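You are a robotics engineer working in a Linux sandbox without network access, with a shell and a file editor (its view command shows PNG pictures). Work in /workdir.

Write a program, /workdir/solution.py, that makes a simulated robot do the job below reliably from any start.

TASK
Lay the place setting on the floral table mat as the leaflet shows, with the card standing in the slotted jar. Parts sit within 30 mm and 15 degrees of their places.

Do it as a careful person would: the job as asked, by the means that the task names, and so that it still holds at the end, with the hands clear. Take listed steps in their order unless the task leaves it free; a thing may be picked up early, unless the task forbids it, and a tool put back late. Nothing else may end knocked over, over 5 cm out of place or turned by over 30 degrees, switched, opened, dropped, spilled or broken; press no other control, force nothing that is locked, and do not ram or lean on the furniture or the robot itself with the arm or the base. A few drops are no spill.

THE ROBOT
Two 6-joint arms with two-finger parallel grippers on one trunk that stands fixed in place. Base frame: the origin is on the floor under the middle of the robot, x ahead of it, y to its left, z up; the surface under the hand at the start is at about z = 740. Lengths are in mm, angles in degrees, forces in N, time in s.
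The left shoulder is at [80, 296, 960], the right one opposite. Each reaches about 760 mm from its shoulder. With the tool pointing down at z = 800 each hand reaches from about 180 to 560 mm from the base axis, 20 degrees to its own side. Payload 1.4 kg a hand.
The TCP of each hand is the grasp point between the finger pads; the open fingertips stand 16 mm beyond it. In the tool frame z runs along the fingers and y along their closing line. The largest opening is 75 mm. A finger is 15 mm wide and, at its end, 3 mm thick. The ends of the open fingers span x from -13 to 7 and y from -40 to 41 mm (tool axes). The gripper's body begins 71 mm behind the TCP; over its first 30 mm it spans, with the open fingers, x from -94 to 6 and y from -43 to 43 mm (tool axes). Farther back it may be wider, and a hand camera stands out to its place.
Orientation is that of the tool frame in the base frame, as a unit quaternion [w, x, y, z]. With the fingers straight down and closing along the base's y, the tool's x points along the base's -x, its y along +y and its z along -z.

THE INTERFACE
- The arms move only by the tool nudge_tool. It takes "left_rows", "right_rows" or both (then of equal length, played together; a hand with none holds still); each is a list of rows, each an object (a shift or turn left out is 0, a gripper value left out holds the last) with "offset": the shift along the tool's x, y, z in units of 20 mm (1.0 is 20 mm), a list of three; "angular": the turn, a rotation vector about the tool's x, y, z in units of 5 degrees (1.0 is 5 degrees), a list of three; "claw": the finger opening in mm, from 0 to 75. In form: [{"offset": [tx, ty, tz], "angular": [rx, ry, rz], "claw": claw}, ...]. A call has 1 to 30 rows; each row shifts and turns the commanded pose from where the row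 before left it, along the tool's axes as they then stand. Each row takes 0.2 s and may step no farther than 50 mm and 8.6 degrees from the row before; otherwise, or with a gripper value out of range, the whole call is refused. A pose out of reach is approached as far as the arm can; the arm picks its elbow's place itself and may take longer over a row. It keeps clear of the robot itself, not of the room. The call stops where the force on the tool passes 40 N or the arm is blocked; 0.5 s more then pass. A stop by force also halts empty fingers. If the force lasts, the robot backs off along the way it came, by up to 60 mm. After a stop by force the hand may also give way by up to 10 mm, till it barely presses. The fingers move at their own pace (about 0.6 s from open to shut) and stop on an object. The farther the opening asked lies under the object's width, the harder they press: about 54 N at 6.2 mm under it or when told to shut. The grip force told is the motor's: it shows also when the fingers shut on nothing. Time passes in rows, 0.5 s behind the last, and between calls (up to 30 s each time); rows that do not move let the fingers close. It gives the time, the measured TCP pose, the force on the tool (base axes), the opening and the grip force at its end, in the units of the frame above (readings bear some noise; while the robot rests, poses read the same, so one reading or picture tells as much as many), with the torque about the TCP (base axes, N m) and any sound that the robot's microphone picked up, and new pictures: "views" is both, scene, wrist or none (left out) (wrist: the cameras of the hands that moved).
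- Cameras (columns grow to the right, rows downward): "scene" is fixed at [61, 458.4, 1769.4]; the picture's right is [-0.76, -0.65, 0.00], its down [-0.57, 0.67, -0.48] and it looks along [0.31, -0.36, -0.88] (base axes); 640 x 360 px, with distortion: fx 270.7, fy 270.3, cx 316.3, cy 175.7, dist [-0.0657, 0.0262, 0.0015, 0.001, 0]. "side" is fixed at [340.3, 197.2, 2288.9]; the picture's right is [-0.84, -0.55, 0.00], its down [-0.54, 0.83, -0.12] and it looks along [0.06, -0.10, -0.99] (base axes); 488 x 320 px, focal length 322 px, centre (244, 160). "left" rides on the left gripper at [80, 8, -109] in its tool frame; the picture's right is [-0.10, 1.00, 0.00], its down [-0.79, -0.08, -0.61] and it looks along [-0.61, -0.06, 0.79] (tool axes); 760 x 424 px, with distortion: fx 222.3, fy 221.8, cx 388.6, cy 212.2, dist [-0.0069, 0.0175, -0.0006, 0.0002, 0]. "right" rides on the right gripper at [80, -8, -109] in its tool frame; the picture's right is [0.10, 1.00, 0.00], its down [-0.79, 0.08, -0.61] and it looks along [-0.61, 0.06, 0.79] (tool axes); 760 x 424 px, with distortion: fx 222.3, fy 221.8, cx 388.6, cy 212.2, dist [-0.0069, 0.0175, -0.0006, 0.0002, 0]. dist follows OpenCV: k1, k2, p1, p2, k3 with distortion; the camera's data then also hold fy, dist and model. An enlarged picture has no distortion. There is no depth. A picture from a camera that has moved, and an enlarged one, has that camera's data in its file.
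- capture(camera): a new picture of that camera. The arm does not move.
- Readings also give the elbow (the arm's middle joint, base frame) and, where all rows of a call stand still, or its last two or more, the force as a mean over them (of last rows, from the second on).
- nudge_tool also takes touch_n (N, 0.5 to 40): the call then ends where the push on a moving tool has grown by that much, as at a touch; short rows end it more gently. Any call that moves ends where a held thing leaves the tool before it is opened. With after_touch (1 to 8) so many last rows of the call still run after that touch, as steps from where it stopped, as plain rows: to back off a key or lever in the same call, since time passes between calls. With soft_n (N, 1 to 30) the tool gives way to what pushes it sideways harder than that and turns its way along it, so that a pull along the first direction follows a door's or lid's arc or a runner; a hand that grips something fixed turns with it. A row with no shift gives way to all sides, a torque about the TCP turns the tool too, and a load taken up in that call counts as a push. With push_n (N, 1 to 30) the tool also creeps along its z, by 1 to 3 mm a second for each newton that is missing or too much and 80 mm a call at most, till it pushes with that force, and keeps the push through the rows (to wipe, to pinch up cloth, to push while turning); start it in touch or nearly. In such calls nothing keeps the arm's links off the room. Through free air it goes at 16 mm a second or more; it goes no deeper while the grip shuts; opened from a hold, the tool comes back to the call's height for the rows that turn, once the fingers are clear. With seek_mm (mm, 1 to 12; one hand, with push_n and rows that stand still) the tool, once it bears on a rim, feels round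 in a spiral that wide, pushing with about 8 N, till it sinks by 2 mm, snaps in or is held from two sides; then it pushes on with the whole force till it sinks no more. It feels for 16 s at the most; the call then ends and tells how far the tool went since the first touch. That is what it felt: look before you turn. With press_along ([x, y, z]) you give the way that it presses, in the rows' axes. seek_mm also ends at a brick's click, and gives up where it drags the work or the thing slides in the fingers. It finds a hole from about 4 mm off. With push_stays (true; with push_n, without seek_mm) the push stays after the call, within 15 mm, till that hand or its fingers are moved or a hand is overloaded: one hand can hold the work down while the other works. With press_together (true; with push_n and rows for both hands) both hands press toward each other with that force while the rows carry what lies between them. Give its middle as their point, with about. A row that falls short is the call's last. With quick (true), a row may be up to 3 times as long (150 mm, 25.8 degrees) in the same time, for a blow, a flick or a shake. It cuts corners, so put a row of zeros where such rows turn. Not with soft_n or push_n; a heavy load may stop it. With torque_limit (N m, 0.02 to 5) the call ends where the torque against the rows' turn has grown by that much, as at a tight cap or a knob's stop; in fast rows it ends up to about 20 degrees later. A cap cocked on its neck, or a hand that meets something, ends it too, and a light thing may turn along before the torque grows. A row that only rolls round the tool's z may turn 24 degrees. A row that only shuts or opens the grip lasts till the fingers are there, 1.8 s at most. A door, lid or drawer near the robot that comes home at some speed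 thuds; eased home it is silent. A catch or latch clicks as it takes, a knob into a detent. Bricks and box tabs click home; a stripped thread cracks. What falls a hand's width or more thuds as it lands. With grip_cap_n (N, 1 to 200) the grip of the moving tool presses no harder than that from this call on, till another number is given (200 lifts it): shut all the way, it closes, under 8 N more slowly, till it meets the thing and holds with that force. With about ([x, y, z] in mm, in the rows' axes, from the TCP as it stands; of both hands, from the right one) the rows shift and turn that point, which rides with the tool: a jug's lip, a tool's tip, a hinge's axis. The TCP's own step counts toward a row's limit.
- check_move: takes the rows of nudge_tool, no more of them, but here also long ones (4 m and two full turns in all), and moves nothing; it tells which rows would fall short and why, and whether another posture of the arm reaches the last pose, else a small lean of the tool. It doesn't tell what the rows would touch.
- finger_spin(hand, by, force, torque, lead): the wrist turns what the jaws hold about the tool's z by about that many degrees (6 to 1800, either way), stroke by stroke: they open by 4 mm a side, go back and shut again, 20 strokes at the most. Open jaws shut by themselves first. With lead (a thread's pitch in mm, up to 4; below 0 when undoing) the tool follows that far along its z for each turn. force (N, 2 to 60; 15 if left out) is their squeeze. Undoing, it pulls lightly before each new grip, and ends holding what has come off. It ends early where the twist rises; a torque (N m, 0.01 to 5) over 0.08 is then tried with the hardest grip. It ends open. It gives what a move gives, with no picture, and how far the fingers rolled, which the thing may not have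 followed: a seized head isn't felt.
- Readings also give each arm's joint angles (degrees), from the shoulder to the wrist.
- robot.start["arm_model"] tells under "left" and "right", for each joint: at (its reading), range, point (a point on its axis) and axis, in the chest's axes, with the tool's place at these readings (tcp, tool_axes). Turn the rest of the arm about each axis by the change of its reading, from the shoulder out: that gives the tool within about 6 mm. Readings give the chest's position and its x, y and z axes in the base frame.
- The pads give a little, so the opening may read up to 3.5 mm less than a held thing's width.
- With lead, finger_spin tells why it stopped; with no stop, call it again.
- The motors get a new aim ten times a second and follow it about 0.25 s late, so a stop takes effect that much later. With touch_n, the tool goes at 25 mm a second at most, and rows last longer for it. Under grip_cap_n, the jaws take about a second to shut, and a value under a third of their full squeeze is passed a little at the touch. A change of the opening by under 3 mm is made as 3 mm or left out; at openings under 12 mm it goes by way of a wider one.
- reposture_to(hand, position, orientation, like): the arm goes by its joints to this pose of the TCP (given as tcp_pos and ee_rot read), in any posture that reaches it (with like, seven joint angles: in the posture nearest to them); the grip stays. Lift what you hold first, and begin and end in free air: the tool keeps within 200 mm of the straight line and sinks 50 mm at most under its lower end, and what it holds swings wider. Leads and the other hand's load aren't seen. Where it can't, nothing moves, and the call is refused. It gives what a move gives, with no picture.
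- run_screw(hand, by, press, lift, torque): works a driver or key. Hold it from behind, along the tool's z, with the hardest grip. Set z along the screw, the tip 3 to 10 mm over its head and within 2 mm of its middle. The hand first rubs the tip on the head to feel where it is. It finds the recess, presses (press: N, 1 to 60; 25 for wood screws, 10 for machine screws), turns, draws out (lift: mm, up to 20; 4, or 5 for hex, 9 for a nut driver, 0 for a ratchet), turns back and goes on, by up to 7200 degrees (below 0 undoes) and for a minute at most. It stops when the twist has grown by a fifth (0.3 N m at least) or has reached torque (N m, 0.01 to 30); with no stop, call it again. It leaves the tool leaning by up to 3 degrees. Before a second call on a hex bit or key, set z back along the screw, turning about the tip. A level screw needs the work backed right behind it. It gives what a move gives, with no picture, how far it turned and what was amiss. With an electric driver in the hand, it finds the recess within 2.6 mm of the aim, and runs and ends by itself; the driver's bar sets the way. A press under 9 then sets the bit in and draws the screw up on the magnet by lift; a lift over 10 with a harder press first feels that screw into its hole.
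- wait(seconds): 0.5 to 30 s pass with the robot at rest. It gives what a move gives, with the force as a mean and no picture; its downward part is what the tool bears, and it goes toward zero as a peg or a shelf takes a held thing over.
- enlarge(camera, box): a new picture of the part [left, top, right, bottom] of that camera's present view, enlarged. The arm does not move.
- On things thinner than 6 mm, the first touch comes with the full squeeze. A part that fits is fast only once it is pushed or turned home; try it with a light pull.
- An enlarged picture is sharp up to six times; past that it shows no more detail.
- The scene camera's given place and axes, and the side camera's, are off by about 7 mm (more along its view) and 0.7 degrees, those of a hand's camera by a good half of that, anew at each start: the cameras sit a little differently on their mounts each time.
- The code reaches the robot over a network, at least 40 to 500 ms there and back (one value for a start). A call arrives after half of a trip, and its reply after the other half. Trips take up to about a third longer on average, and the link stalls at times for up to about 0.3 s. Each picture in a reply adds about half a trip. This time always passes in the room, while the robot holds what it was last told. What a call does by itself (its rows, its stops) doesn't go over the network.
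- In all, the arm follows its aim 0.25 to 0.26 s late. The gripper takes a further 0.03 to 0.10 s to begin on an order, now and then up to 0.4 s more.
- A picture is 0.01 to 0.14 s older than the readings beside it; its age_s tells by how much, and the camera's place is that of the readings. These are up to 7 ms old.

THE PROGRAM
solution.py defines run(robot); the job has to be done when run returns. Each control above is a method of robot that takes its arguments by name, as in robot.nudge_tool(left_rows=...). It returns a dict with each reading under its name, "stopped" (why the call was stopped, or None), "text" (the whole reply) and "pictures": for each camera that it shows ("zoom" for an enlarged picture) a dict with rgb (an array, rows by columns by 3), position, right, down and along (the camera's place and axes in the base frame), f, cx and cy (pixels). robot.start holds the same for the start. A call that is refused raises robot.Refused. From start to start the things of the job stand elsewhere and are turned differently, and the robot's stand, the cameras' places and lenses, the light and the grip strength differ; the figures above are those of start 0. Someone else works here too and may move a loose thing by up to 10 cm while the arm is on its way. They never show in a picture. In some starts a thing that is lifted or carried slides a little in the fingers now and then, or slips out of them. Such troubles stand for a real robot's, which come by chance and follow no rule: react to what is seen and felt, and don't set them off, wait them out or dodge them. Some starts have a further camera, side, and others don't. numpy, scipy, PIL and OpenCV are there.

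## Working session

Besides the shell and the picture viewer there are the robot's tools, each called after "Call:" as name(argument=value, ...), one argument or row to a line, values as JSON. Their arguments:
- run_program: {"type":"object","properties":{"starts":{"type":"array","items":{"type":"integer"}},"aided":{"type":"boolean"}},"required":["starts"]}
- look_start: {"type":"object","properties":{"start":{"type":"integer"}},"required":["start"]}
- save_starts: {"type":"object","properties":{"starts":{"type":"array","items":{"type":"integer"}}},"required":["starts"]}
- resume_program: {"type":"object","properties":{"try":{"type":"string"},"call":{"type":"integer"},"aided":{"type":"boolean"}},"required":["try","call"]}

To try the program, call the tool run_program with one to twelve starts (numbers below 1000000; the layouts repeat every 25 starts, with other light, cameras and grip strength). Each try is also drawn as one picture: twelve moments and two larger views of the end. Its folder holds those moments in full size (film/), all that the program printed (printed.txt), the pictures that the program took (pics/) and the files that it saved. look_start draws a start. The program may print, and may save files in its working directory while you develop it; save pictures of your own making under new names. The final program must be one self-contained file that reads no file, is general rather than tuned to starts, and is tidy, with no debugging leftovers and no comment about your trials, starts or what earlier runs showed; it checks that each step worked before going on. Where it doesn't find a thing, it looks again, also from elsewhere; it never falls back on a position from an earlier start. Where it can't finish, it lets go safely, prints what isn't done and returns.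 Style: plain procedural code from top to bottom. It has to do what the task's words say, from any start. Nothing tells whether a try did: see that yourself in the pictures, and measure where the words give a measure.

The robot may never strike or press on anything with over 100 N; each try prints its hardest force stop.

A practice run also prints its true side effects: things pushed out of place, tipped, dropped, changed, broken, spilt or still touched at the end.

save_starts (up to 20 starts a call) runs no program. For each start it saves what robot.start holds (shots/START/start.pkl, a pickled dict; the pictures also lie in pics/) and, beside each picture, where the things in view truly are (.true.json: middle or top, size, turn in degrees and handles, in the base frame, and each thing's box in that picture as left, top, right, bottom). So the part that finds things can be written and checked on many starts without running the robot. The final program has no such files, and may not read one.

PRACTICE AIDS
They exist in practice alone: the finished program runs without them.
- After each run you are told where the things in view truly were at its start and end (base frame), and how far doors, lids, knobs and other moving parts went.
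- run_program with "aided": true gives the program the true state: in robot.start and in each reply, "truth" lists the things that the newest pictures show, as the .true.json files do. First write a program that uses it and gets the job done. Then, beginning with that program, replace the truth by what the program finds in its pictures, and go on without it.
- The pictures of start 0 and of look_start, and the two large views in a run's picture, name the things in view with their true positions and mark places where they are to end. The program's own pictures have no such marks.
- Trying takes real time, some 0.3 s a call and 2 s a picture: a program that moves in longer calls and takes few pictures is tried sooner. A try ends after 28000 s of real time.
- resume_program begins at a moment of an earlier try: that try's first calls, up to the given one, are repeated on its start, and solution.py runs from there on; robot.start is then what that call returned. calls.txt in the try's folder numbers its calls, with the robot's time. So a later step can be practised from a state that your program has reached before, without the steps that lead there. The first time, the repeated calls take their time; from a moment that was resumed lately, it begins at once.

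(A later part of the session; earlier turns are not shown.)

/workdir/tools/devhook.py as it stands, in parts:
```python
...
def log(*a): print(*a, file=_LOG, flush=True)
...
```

```bash
cd /workdir; cat > /tmp/s2.py <<'EOF'
import glob,re,numpy as np,collections
sc=collections.defaultdict(list); gl=collections.defaultdict(list); tries=[]
for f in sorted(glob.glob('/workdir/runs/03[135]*/log.txt')):
    if '118' in f or 't34' in f: continue
    L=open(f,errors='ignore').read(); tag=f.split('/')[3][4:]
    for m in re.finditer(r'search @(\d+) (.*?) v(\d+) (\d\.\d+) seen\S+ \[.*?\] err\[(.*?)\].*?next\[(.*?)\]',L):
        e=np.array(m[5].split(),float); sc[(m[2],'wide' if int(m[3])>4 else 'close')].append((float(m[4]),int(np.hypot(*e[:2])),m[6].split(',')[0],tag,m[1]))
    for m in re.finditer(r'glance @(\d+) (.*?) (\d\.\d+) seen(\S+) moved\[.*?\] \[.*?\] err\[(.*?)\]',L):
        e=np.array(m[5].split(),float); gl[m[2]].append((float(m[3]),int(np.hypot(*e[:2])),tag,m[1]))
    a=[int(x) for x in re.findall(r'take @(\d+) card True',L)]; b=[int(x) for x in re.findall(r'slot_card @(\d+)',L)]
    tries.append((tag,[y-x for x,y in zip(a,b)]))
for k,v in sorted(sc.items()): v.sort(); print(k,len(v),'med',v[len(v)//2][0],v[:3],'maxerr',max(v,key=lambda x:x[1])[1:])
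for k,v in sorted(gl.items()): v.sort(); print('glance',k,len(v),'med',v[len(v)//2][0],v[:3],'maxerr',max(v,key=lambda x:x[1]))
print(tries)
EOF
python3 /tmp/s2.py
```

```text
('big plate', 'close') 45 med 0.9 [(0.62, 2, '', 'start144', '94'), (0.65, 2, '', 'start142', '95'), (0.73, 1, '', 'start33', '105')] maxerr (5, '', 'start147', '80')
('big plate', 'wide') 22 med 0.86 [(0.67, 1, '', 'start142', '63'), (0.74, 0, '', 'start30', '65'), (0.76, 1, '', 'start33', '68')] maxerr (4, '', 'start147', '64')
('block', 'close') 27 med 0.71 [(0.41, 24, '0.39', 'start147', '347'), (0.49, 3, '0.22', 'start35', '314'), (0.52, 1, '0.27', 'start116', '321')] maxerr (24, '0.39', 'start147', '347')
('bowl', 'close') 47 med 0.54 [(0.43, 1, '0.22', 'start103', '141'), (0.43, 2, '', 'start121', '140'), (0.43, 3, '', 'start139', '368')] maxerr (4, '0.33', 'start37', '134')
('bowl', 'wide') 22 med 0.78 [(0.67, 2, '', 'start144', '63'), (0.69, 2, '', 'start126', '65'), (0.7, 3, '', 'start139', '64')] maxerr (3, '', 'start139', '64')
('card', 'close') 81 med 0.7 [(0.22, 21, '', 'start148', '278'), (0.34, 60, '0.22', 'start148', '274'), (0.34, 73, '0.25', 'start116', '287')] maxerr (73, '0.25', 'start116', '287')
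('card', 'wide') 24 med 0.67 [(0.25, 224, '0.24', 'start148', '295'), (0.26, 159, '0.24', 'start148', '313'), (0.54, 6, '0.32', 'start147', '64')] maxerr (224, '0.24', 'start148', '295')
('fork', 'close') 94 med 0.69 [(0.45, 11, '0.29', 'start147', '189'), (0.46, 6, '0.29', 'start147', '237'), (0.47, 161, '0.36', 'start30', '77')] maxerr (397, '0.28', 'start145', '75')
('fork', 'wide') 22 med 0.6 [(0.45, 3, '0.44', 'start25', '69'), (0.45, 4, '0.28', 'start142', '71'), (0.46, 397, '0.42', 'start145', '71')] maxerr (397, '0.42', 'start145', '71')
('glass', 'close') 45 med 0.6 [(0.46, 7, '', 'start37', '214'), (0.52, 2, '', 'start30', '224'), (0.53, 4, '', 'start144', '234')] maxerr (7, '', 'start37', '214')
('glass', 'wide') 22 med 0.65 [(0.56, 1, '', 'start32', '66'), (0.57, 3, '', 'start30', '65'), (0.6, 2, '', 'start103', '67')] maxerr (4, '', 'start104', '65')
('jar', 'close') 49 med 0.67 [(0.49, 3, '0.31', 'start139', '323'), (0.5, 2, '', 'start116', '275'), (0.53, 1, '0.49', 'start33', '292')] maxerr (5, '0.39', 'start147', '315')
('jar', 'wide') 22 med 0.76 [(0.47, 2, '0.41', 'start121', '64'), (0.59, 1, '0.34', 'start104', '65'), (0.6, 2, '', 'start142', '67')] maxerr (6, '0.47', 'start147', '64')
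('leaflet', 'wide') 22 med 0.76 [(0.6, 3, '0.33', 'start126', '65'), (0.62, 4, '0.46', 'start36', '67'), (0.65, 5, '0.42', 'start121', '64')] maxerr (7, '0.41', 'start147', '64')
('mat', 'close') 22 med 0.93 [(0.85, 0, '0.25', 'start126', '324'), (0.86, 2, '0.41', 'start30', '295'), (0.87, 1, '0.59', 'start115', '278')] maxerr (4, '0.33', 'start147', '366')
('rest', 'close') 48 med 0.83 [(0.56, 1, '0.44', 'start142', '67'), (0.6, 2, '0.38', 'start142', '143'), (0.66, 1, '0.55', 'start143', '139')] maxerr (7, '0.42', 'start147', '256')
('rest', 'wide') 22 med 0.77 [(0.55, 2, '0.36', 'start142', '63'), (0.58, 1, '0.39', 'start143', '62'), (0.65, 4, '0.47', 'start147', '64')] maxerr (6, '0.33', 'start35', '62')
('small plate', 'close') 53 med 0.57 [(0.44, 2, '0.18', 'start115', '290'), (0.44, 3, '', 'start139', '114'), (0.44, 5, '', 'start142', '320')] maxerr (5, '', 'start142', '320')
('small plate', 'wide') 22 med 0.66 [(0.54, 1, '', 'start114', '65'), (0.56, 1, '0.19', 'start103', '62'), (0.6, 3, '', 'start37', '63')] maxerr (3, '', 'start37', '63')
('spoon', 'close') 86 med 0.77 [(0.55, 4, '0.3', 'start116', '162'), (0.57, 2, '0.46', 'start139', '150'), (0.58, 3, '0.24', 'start139', '68')] maxerr (6, '0.38', 'start147', '149')
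('spoon', 'wide') 22 med 0.66 [(0.51, 5, '0.39', 'start116', '64'), (0.53, 2, '0.52', 'start148', '64'), (0.56, 2, '0.44', 'start32', '66')] maxerr (6, '0.56', 'start147', '68')
glance big plate 22 med 0.94 [(0.88, 2, 'start148', '81'), (0.89, 2, 'start142', '83'), (0.9, 1, 'start30', '90')] maxerr (0.93, 5, 'start147', '84')
glance bowl 22 med 0.79 [(0.69, 5, 'start115', '123'), (0.71, 4, 'start37', '121'), (0.72, 4, 'start30', '134')] maxerr (0.73, 7, 'start145', '156')
glance card 21 med 0.58 [(0.36, 5, 'start104', '266'), (0.42, 7, 'start116', '299'), (0.43, 1, 'start35', '294')] maxerr (0.8, 10, 'start147', '197')
glance fork 36 med 0.71 [(0.0, 53, 'start139', '250'), (0.35, 3, 'start126', '195'), (0.42, 7, 'start139', '229')] maxerr (0.0, 53, 'start139', '250')
glance glass 17 med 0.7 [(0.44, 1, 'start33', '258'), (0.48, 1, 'start147', '283'), (0.53, 9, 'start139', '289')] maxerr (0.53, 9, 'start139', '289')
glance jar 44 med 0.65 [(0.25, 1, 'start148', '252'), (0.25, 8, 'start35', '250'), (0.33, 5, 'start35', '234')] maxerr (0.39, 11, 'start35', '260')
glance mat 139 med 0.69 [(0.43, 2, 'start115', '222'), (0.47, 0, 'start121', '215'), (0.47, 1, 'start145', '258')] maxerr (0.52, 6, 'start139', '324')
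glance small plate 19 med 0.82 [(0.66, 2, 'start115', '100'), (0.71, 2, 'start103', '103'), (0.73, 1, 'start102', '105')] maxerr (0.77, 5, 'start144', '106')
glance spoon 39 med 0.75 [(0.48, 12, 'start139', '152'), (0.58, 12, 'start114', '153'), (0.6, 3, 'start104', '153')] maxerr (0.48, 12, 'start139', '152')
[('start25', [7]), ('start30', [7]), ('start32', [15]), ('start33', [16]), ('start35', [6]), ('start36', [8]), ('start37', [9]), ('start102', [20]), ('start103', [14]), ('start104', [14]), ('start114', [9]), ('start115', [6]), ('start116', [8]), ('start121', [6]), ('start126', [8]), ('start139', [8]), ('start142', [15]), ('start143', [6]), ('start144', [7]), ('start145', [7]), ('start147', [8]), ('start148', [13])]
```

```bash
cd /workdir; for r in 031_start30 035_start145; do echo == $r; grep -av '^#' runs/$r/log.txt | grep -a 'fork\|spoon' | head -9 | cut -c1-170; done; echo; grep -a -B7 -A12 'carry @170' runs/035_start143/log.txt | cut -c1-230;  grep -av '^#' runs/035_start147/log.txt | sed -n '/search @189/,$p' | cut -c1-190
```

```text
== 031_start30
search @65 spoon v10 0.68 seen1.0 [657 317 740 -99] err[3 5 0] yaw1 next[0.41, 0.38] (14s)
search @69 spoon v2 0.77 seen1.0 [656 314 740 -99] err[1 2 0] yaw1 next[0.4, 0.22] (7s)
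search @69 fork v10 0.54 seen0.9 [ 654  314  740 -102] err[137 -84 -18] yaw-12 next[0.52, 0.38] (15s)
search @74 fork v2 0.50 seen1.0 [656 314 740 -99] err[138 -84 -18] yaw-9 next[0.37, 0.26] (6s)
search @77 fork v3 0.47 seen1.0 [657 316 740 -97] err[139 -82 -18] yaw-7 next[0.36, 0.24] (10s)
search @79 fork v4 0.49 seen1.0 [657 315 740 -98] err[139 -83 -18] yaw-7 next[0.25] (10s)
search @83 fork v2 0.74 seen1.0 [517 396 758 -91] err[ 0 -2  0] yaw-0 next[0.54, 0.35] (6s)
search @156 spoon v2 0.81 seen1.0 [656 315 740 -99] err[1 2 0] yaw1 next[0.36, 0.19] (8s)
plan_move @156 spoon       l c  41 via [445.  99. 150.] q[  5  73  43  45  -4 -75]->[-20  53  80  40  21   8] mis0 lean0 at[-7. -4. 20.] out0 (17s)
== 035_start145
search @66 spoon v10 0.63 seen1.0 [583 593 746  86] err[ 0 -4  2] yaw1 tilt10 next[0.38, 0.35] (17s)
search @71 spoon v2 0.74 seen1.0 [582 594 747  86] err[-2 -3  2] yaw1 tilt10 next[0.36, 0.21] (8s)
search @71 fork v10 0.46 seen1.0 [584 593 746  85] err[134 374   2] yaw-122 next[0.42, 0.38] (14s)
search @75 fork v2 0.51 seen1.0 [581 594 747  87] err[131 375   2] yaw-120 next[0.28, 0.1] (7s)
search @79 fork v2 0.72 seen1.0 [ 451  220  745 -153] err[1 1 0] yaw-0 next[0.41, 0.33] (7s)
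search @87 fork v2 0.67 seen1.0 [ 450  218  745 -152] err[ 0 -1  0] yaw1 next[0.38, 0.3] (8s)
plan_move @87 fork        l c   3 last q[ -8  51  82  48   0 -37]->[-16  53  79  49   0  13] mis0 lean0 at[-10.   0.  16.] out0 (18s)
glance @91 fork 0.54 seen0.9 moved[-5. -0.] [ 445  218  745 -152] err[-5 -2  0] yaw0 (1s)
take @95 fork True width 11.5 (0s)

#165 t565 r n1 [434.   52.9 803.4] miss [ 0.3 -1.2 -0.6] q [ 52.  65.  51.  66.  17. -97.] F [-3.4, -4.6, 0.0] op 48.2 0.0   
#166 t568 r n12 [448.3  45.2 765.8] miss [ 0.8 -0.6  3.8] q [ 51.  69.  52.  59.  17. -99.] F [3.2, 3.2, 0.8] op 48.2 0.2   
#167 t570 r n5 [448.9  45.6 764.6] miss [ 1.5 -0.2 10.6] q [ 51.  70.  51.  60.  18. -99.] F [-2.1, -0.8, 2.9] op 20.4 0.3   
#168 t571 r n1 [449.5  45.7 764.6] miss [ 2.  -0.1 10.6] q [ 51.  70.  51.  60.  18. -99.] F [-1.4, -0.9, 3.9] op 11.6 55.1 {'grip_cap_n': 200}  
take @168 spoon True width 11.6 (0s)
#169 t574 r n30 [429.3  26.6 898.3] miss [120.8 311.5 111.5] q [ 51.  52.  54.  74.  18. -99.] F [0.0, -1.9, -1.3] op 0.0 38.3  stopped in row 15 (right hand): the held thing left the tool; the commanded pose is now the measured o
#170 reposture_to {'hand': 'right', 'position': [438.29907255704, 16.63352542358234, 891.8616950735424], 'like': [50.8, 52.1, 0.0, 54.4, 74.3, 108.0, -98.7], 'orientation': [0.0693308193445834, 0.9532382818521541, -0.2583018325341
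carry @170 FAILED (0s)
#171 t576 r n1 [430.1  26.6 900.6] miss [0.8 0.1 2.2] q [ 51.  52.  54.  75.  18. -99.] F [0.7, 0.1, 1.0] op 30.0 0.1   
#172 t578 r n7 [415.4  34.8 939.3] miss [-0.  -0.7 -1. ] q [ 53.  52.  45.  85.  18. -97.] F [-1.3, -2.8, -1.4] op 30.0 0.0   
#173 t582 r n10 [384.5  93.2 910.7] miss [-0.6  0.6 -1.5] q [ 63.  41.  81.  34.  33. -73.] F [0.3, 0.4, -0.2] op 30.0 0.0   
#174 enlarge {'camera': 'right', 'box': [272, 0, 712, 246]}
#175 t585 r n8 [522.1  78.3 908.8] miss [-0.4 -1.8 -1. ] q [ 49.  53.  65.  27.  25. -92.] F [-1.6, -1.0, -0.3] op 30.0 0.2   
#176 enlarge {'camera': 'right', 'box': [210, 117, 760, 424]}
search @176 spoon v2 0.75 seen1.0 [435  47 745 143] err[-3  2  0] yaw0 next[0.32, 0.26] (6s)
plan_move @176 spoon       r c   9 last q[ 44  60  65  50  -5 -99]->[  7  30 123  33   6   8] mis0 lean0 at[-10.   2.  18.] out0 (6s)
#177 t602 r n10 [437.6  32.9 805.9] miss [-0.5 -1.3 -1.5] q [ 44.  55.  66.  55.  -5. -99.] F [-1.0, -0.5, 0.5] op 48.0 0.0   
#178 t603 r n2 [437.7  34.  806.2] miss [-0.4 -0.3 -1.1] q [ 44.  55.  65.  56.  -5. -99.] F [-1.2, -0.9, -0.6] op 48.0 0.0   
#179 enlarge {'camera': 'left', 'box': [15, 5, 290, 158]}
#180 enlarge {'camera': 'right', 'box': [153, 0, 658, 282]}
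search @189 fork v2 0.45 seen1.0 [783 334 740  29] err[-2 11  0] yaw0 next[0.29] (7s)
plan_move @189 fork NONE (95s)
search @194 card v2 0.57 seen1.0 [673 309 747 -32] err[-5  4  0] yaw0 next[0.23] (3s)
glance @197 card 0.80 seen0.7 moved[6. 6.] [679 315 747 -31] err[ 1 10  0] yaw1 (0s)
search @205 card v2 0.62 seen1.0 [665 266 747 -18] err[-1  6  0] yaw-0 next[0.23, 0.21] (3s)
push_block @205 left goal [650. 271. -32.] dir [ 0.6  0.2 -0.8] (5s)
make_room @205 fork True (13s)
search @209 fork v2 0.69 seen1.0 [781 302 740  29] err[-1  9  0] yaw-1 next[0.35] (8s)
search @213 fork v2 0.76 seen1.0 [781 303 740  29] err[-1 10  0] yaw-1 next[0.35] (8s)
plan_move @213 fork        l c 128 via [449. 397.  90.] q[  3  77  43   8  10 -29]->[  -5   30  134   -8  -43 -101] mis15 lean0 at[-47.   6.  20.] out0 (91s)
search @217 card v2 0.71 seen1.0 [663 268 747 -18] err[-2  7  0] yaw-1 next[0.24, 0.2] (3s)
glance @224 card 0.80 seen0.6 moved[-0. -4.] [663 264 747 -19] err[-2  4  0] yaw-1 (0s)
search @232 card v2 0.67 seen1.0 [685 327 747 -24] err[-4  4  0] yaw-2 next[0.26, 0.25] (3s)
push_block @232 left goal [687. 339. -18.] dir [ 0.5  0.  -0.9] (6s)
make_room @232 fork True (21s)
search @237 fork v2 0.46 seen1.0 [778 299 740  28] err[-4  5  0] yaw-2 next[0.29] (7s)
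plan_move @237 fork        l c  68 via [399. 297.  60.] q[ -8  73  46  19 -23 -33]->[-33  27 133  18 -41 -98] mis0 lean0 at[-92.   0.  17.] out0 (19s)
glance @243 fork 0.47 seen0.5 moved[2. 2.] [780 300 740  30] err[-2  7  0] yaw-0 (1s)
take @247 fork True width 11.2 (0s)
search @256 rest v2 0.92 seen1.0 [541 374 740  -4] err[-4  6  0] yaw-0 next[0.42, 0.39] (1s)
search @260 fork v2 0.74 seen1.0 [401 300 740  61] err[-2  6  0] yaw1 next[0.35, 0.34] (8s)
plan_move @260 fork        l c   2 last q[  5  33 117  24   1 -59]->[-28  37 108  29   1 -32] mis0 lean0 at[-10.   0.  16.] out0 (21s)
glance @262 fork 0.80 seen1.0 moved[-2.  1.] [398 300 740  60] err[-5  6  0] yaw0 (1s)
take @266 fork True width 11.6 (0s)
search @274 fork v2 0.62 seen1.0 [370 125 745   0] err[-2  2  0] yaw0 next[0.44, 0.3] (8s)
glance @275 mat 1.03 seen0.6 moved[-2. -0.] [418 -54 745   0] err[-2  0  0] yaw0 (0s)
lay @275 fork DONE off [-1. -1.  0.  0.] (335s)
search @281 glass v2 0.67 seen1.0 [ 638 -519  740    0] err[-3  1  0] next[] (1s)
plan_move @281 glass       r c   8 last q[-24  60  59  20 -15 -16]->[  2  38  97  18 -33 -48] mis0 lean0 at[ 0.  0. 68.] out0 (3s)
glance @283 glass 0.48 seen0.3 moved[3. 0.] [ 641 -519  740    0] err[1 1 0] (0s)
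take @286 glass True width 58.8 (0s)
search @295 glass v2 0.63 seen1.0 [ 541 -221  745    0] err[-1  0  0] next[] (1s)
glance @296 mat 0.58 seen0.5 moved[-3.  2.] [417 -51 745   0] err[-3  2  0] yaw0 (0s)
lay @296 glass DONE off [ 1.  2.  0. -0.] (9s)
search @301 jar v2 0.78 seen1.0 [578 232 740  17] err[-3  5  0] yaw1 next[] (1s)
plan_move @301 jar         l c   1 last q[-13  62  59  53   1  97]->[-27  59  65  51   1 100] mis0 lean0 at[ 0.  0. 23.] out0 (6s)
glance @304 jar 0.82 seen1.0 moved[-2. -3.] [575 230 740  13] err[-5  3  0] yaw-3 (0s)
take @307 jar True width 44.8 (0s)
search @315 jar v2 0.62 seen1.0 [538 118 745   1] err[-5  3  0] yaw2 next[0.39, 0.37] (2s)
glance @316 mat 0.74 seen0.5 moved[-2.  2.] [417 -52 745   0] err[-2  2  0] yaw-0 (0s)
lay @316 jar DONE off [-1.  1.  0.  1.] (14s)
search @320 card v2 0.73 seen1.0 [686 327 747 -22] err[-3  4  0] yaw0 next[0.24, 0.18] (3s)
plan_move @320 card        l c 124 last q[ 8 65 55 25 39 64]->[-13  48  77  35  45  66] mis50 lean14 at[  0. -16.  46.] out0 (22s)
make_room @320 card False (0s)
glance @323 card 0.55 seen0.9 moved[ 4. -5.] [689 323 747 -26] err[ 0 -1  0] yaw-5 (0s)
take @329 card True width 0.8 (0s)
glance @333 jar 0.60 seen1.0 moved[ 2. -1.] [541 117 745   2] err[-3  2  0] yaw3 (0s)
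slot_card @337 True (0s)
search @343 card v2 0.75 seen1.0 [539 122 774   2] err[-4  3  0] yaw0 next[0.3] (2s)
search @347 block v2 0.41 seen1.0 [648 334 740  18] err[17 17  0] yaw1 next[0.39, 0.34] (1s)
search @349 block v3 0.62 seen1.0 [632 323 740  18] err[1 6 0] yaw0 next[0.31, 0.3] (2s)
push_block @355 left goal [689. 320. -24.] dir [ 0.6  0.1 -0.8] (0s)
search @359 block v2 0.71 seen1.0 [698 322 740 -23] err[-1  4  0] yaw0 next[0.49, 0.38] (1s)
glance @359 mat none (0s)
lay @359 card DONE off [-0.  5. -1.  2.] (41s)
search @366 mat v3 0.93 seen0.9 [416 -52 745   0] err[-4  2  0] yaw-0 next[0.33, 0.31] (2s)
search @371 card v2 0.57 seen1.0 [538 126 775   2] err[-5  7  0] yaw0 next[0.28, 0.21] (2s)
out_of_place @371 [] (10s)
cpu 647.537052834
block believed [695.2 324.7 740.    0.    0.  -23.5] home [670.3 312.2 740.    0.    0.  -31.7]
   PEEK  block ([696.0, 321.0, 750.0], 'yaw', -114.0, 'tilt', 0, [740.0, 760.0])
```

```bash
cd /workdir; cat > /tmp/f2.py <<'EOF'
import pickle,numpy as np
np.set_printoptions(suppress=True,precision=2,linewidth=200)
o=pickle.load(open('/tmp/cut.pkl','rb'))
xs=np.arange(-100,101,0.5); ys=np.arange(-32,32.1,0.25); X,Y=np.meshgrid(xs,ys,indexing='ij')
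R=[]
for k in o['spoon']:
    w=k['maps'][...,0]*((X>-80)&(X<0)&(abs(Y)<14)); y0=(w*Y).sum()/w.sum()
    m=((X-64)/26)**2+((Y-y0)/15)**2<1
    L=np.log(k['rgb'].astype(float).sum(-1)+30)
    A=np.c_[np.ones(m.sum()),(X[m]-64)/26,(Y[m]-y0)/15]; c=np.linalg.lstsq(A,L[m],rcond=None)[0]
    e=k['eye']-(64,0,6); e/=np.linalg.norm(e)
    R.append((e[0],e[1],c[1],c[2],k['z']))
R=np.array(R); R=R[np.argsort(-abs(R[:,1]))]
print(np.c_[R[:40],-(R[:40,3]*np.sign(R[:40,1]))])
print(np.linalg.lstsq(np.c_[np.ones(len(R)),R[:,:2]],R[:,2:4],rcond=None)[0])
F=[]
for k in o['fork']:
    w=k['maps'][...,0]*(abs(Y)<19)
    cen=lambda a,b:((w*Y)[(xs>a)&(xs<b)].sum()/w[(xs>a)&(xs<b)].sum())
    t=k['eye'][1]/(k['eye'][2]-6)
    F.append((t,(cen(48,66)-0.55*cen(84,94)-0.45*cen(0,28))/t,k['flip'],k['z']))
F=np.array(F); F=F[np.argsort(-abs(F[:,0]))]; print(F[:45].T); print(F[F[:,2]>0])
EOF
python3 /tmp/f2.py
```

```text
[[ -0.22  -0.58  -0.15   0.38 757.5    0.38]
 [ -0.15  -0.53  -0.07   0.35 739.5    0.35]
 [ -0.14  -0.49  -0.05   0.34 739.5    0.34]
 [ -0.42  -0.48   0.14   0.31 739.5    0.31]
 [ -0.12  -0.46   0.21   0.24 744.5    0.24]
 [ -0.1   -0.46  -0.12   0.35 739.5    0.35]
 [ -0.24  -0.46   0.47   0.06 744.5    0.06]
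 [ -0.09  -0.44  -0.06   0.36 739.5    0.36]
 [  0.05  -0.43   0.12  -0.13 757.5   -0.13]
 [  0.    -0.43  -0.12  -0.19 744.5   -0.19]
 [ -0.1   -0.43  -0.22   0.22 757.5    0.22]
 [ -0.34   0.42   0.18  -0.15 744.5    0.15]
 [ -0.44   0.42   0.14  -0.12 744.5    0.12]
 [ -0.33   0.42   0.22  -0.11 744.5    0.11]
 [ -0.17   0.42   0.22   0.38 744.5   -0.38]
 [ -0.35  -0.41   0.02   0.36 757.5    0.36]
 [ -0.23  -0.41  -0.06   0.4  739.5    0.4 ]
 [ -0.11  -0.4    0.14   0.34 739.5    0.34]
 [ -0.43  -0.4    0.14   0.35 739.5    0.35]
 [ -0.32   0.4   -0.21   0.29 744.5   -0.29]
 [ -0.22  -0.39  -0.33  -0.25 744.5   -0.25]
 [  0.04  -0.39  -0.25   0.15 739.5    0.15]
 [ -0.13  -0.38   0.02  -0.47 739.5   -0.47]
 [  0.05  -0.37  -0.24   0.21 739.5    0.21]
 [ -0.22  -0.37   0.25   0.27 744.5    0.27]
 [ -0.51  -0.37   0.2    0.4  739.5    0.4 ]
 [ -0.21  -0.37  -0.27   0.26 757.5    0.26]
 [  0.05  -0.37  -0.21   0.23 739.5    0.23]
 [ -0.54   0.35   0.05  -0.01 744.5    0.01]
 [ -0.3    0.34   0.12   0.03 744.5   -0.03]
 [ -0.13  -0.33   0.32   0.09 744.5    0.09]
 [ -0.08  -0.33  -0.22  -0.31 744.5   -0.31]
 [ -0.38   0.33  -0.29   0.07 739.5   -0.07]
 [ -0.3    0.32   0.19  -0.05 744.5    0.05]
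 [ -0.1    0.31   0.25   0.11 744.5   -0.11]
 [ -0.47  -0.31   0.18   0.2  739.5    0.2 ]
 [ -0.31  -0.3    0.22   0.17 744.5    0.17]
 [ -0.44   0.3    0.44  -0.14 744.5    0.14]
 [ -0.38   0.29   0.46   0.07 744.5   -0.07]
 [ -0.34   0.29  -0.34  -0.02 744.5    0.02]]
[[-0.02  0.04]
 [-0.27 -0.08]
 [ 0.11 -0.22]]
[[  0.7    0.68   0.68   0.68  -0.63  -0.63  -0.6    0.6   -0.57  -0.57  -0.57  -0.56   0.53  -0.53   0.53   0.53   0.52   0.52  -0.5    0.5   -0.49  -0.49   0.49  -0.46  -0.46  -0.46  -0.45   0.43
    0.43   0.42   0.42   0.42  -0.41   0.4    0.39  -0.38   0.38  -0.38   0.37   0.36   0.36   0.36  -0.36   0.36   0.35]
 [  3.57   3.43   3.42   2.65   4.11   4.32   4.3   -3.38   2.7    3.36   2.57   3.15   3.41   3.36   3.8    1.39   2.82   2.81   4.05   4.02   3.86   3.65   3.53   4.27   3.19   3.46   4.17  -3.47
    2.43   5.07   4.82   3.02   3.8    3.24   3.54   3.99   2.82   3.96   2.73   2.4    3.55   3.24   0.83   3.67   4.66]
 [  0.     0.     0.     0.     0.     0.     0.     1.     0.     0.     0.     0.     0.     0.     0.     0.     0.     0.     0.     0.     0.     0.     0.     0.     0.     0.     0.     1.
    0.     0.     0.     0.     0.     0.     0.     0.     0.     0.     0.     0.     0.     0.     0.     0.     0.  ]
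 [739.5  739.5  739.5  739.5  757.5  757.5  757.5  740.5  744.5  757.5  739.5  744.5  744.5  744.5  744.5  739.5  739.5  739.5  757.5  739.5  757.5  739.5  739.5  757.5  739.5  744.5  757.5  744.5
  739.5  744.5  739.5  739.5  744.5  739.5  744.5  744.5  739.5  744.5  739.5  739.5  744.5  739.5  744.5  739.5  739.5 ]]
[[  0.6   -3.38   1.   740.5 ]
 [  0.43  -3.47   1.   744.5 ]
 [ -0.32  -2.88   1.   744.5 ]
 [ -0.06 -10.94   1.   740.5 ]]/tmp/f2.py:19: RuntimeWarning: invalid value encountered in scalar divide
  cen=lambda a,b:((w*Y)[(xs>a)&(xs<b)].sum()/w[(xs>a)&(xs<b)].sum())
```

```bash
cd /workdir; ls; ls src; wc -l src/*; cat build.sh; ls runs 2>/dev/null | tail -5
```

```text
build.sh
old_calib
pics
runs
shots
solution.py
src
src_bak1
src_good1
start0
tools
view
10_base.py
20_room.py
30_motion.py
40_camera.py
45_look.py
50_see.py
55_find.py
60_plan.py
70_handle.py
80_clear.py
85_start.py
90_task.py
  223 src/10_base.py
  137 src/20_room.py
  202 src/30_motion.py
  216 src/40_camera.py
   69 src/45_look.py
  259 src/50_see.py
  119 src/55_find.py
  337 src/60_plan.py
  175 src/70_handle.py
   87 src/80_clear.py
   23 src/85_start.py
   72 src/90_task.py
 1919 total
#!/bin/bash
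# build.sh [dev main]: join the sources into solution.py, optionally with the development harness
cd /workdir
cat src/*.py > solution.py
if [ -n "$1" ]; then
python3 - >> solution.py <<'PY'
import glob, json, os
c = {}
for f in sorted(glob.glob('runs/*/calib.json'), key=os.path.getmtime): c.update(json.load(open(f)))
print("CACHE =", c)
PY
cat tools/devhook.py "$@" >> solution.py; fi
python3 -c "import ast;ast.parse(open('solution.py').read())"
035_start143
035_start144
035_start145
035_start147
035_start148
```

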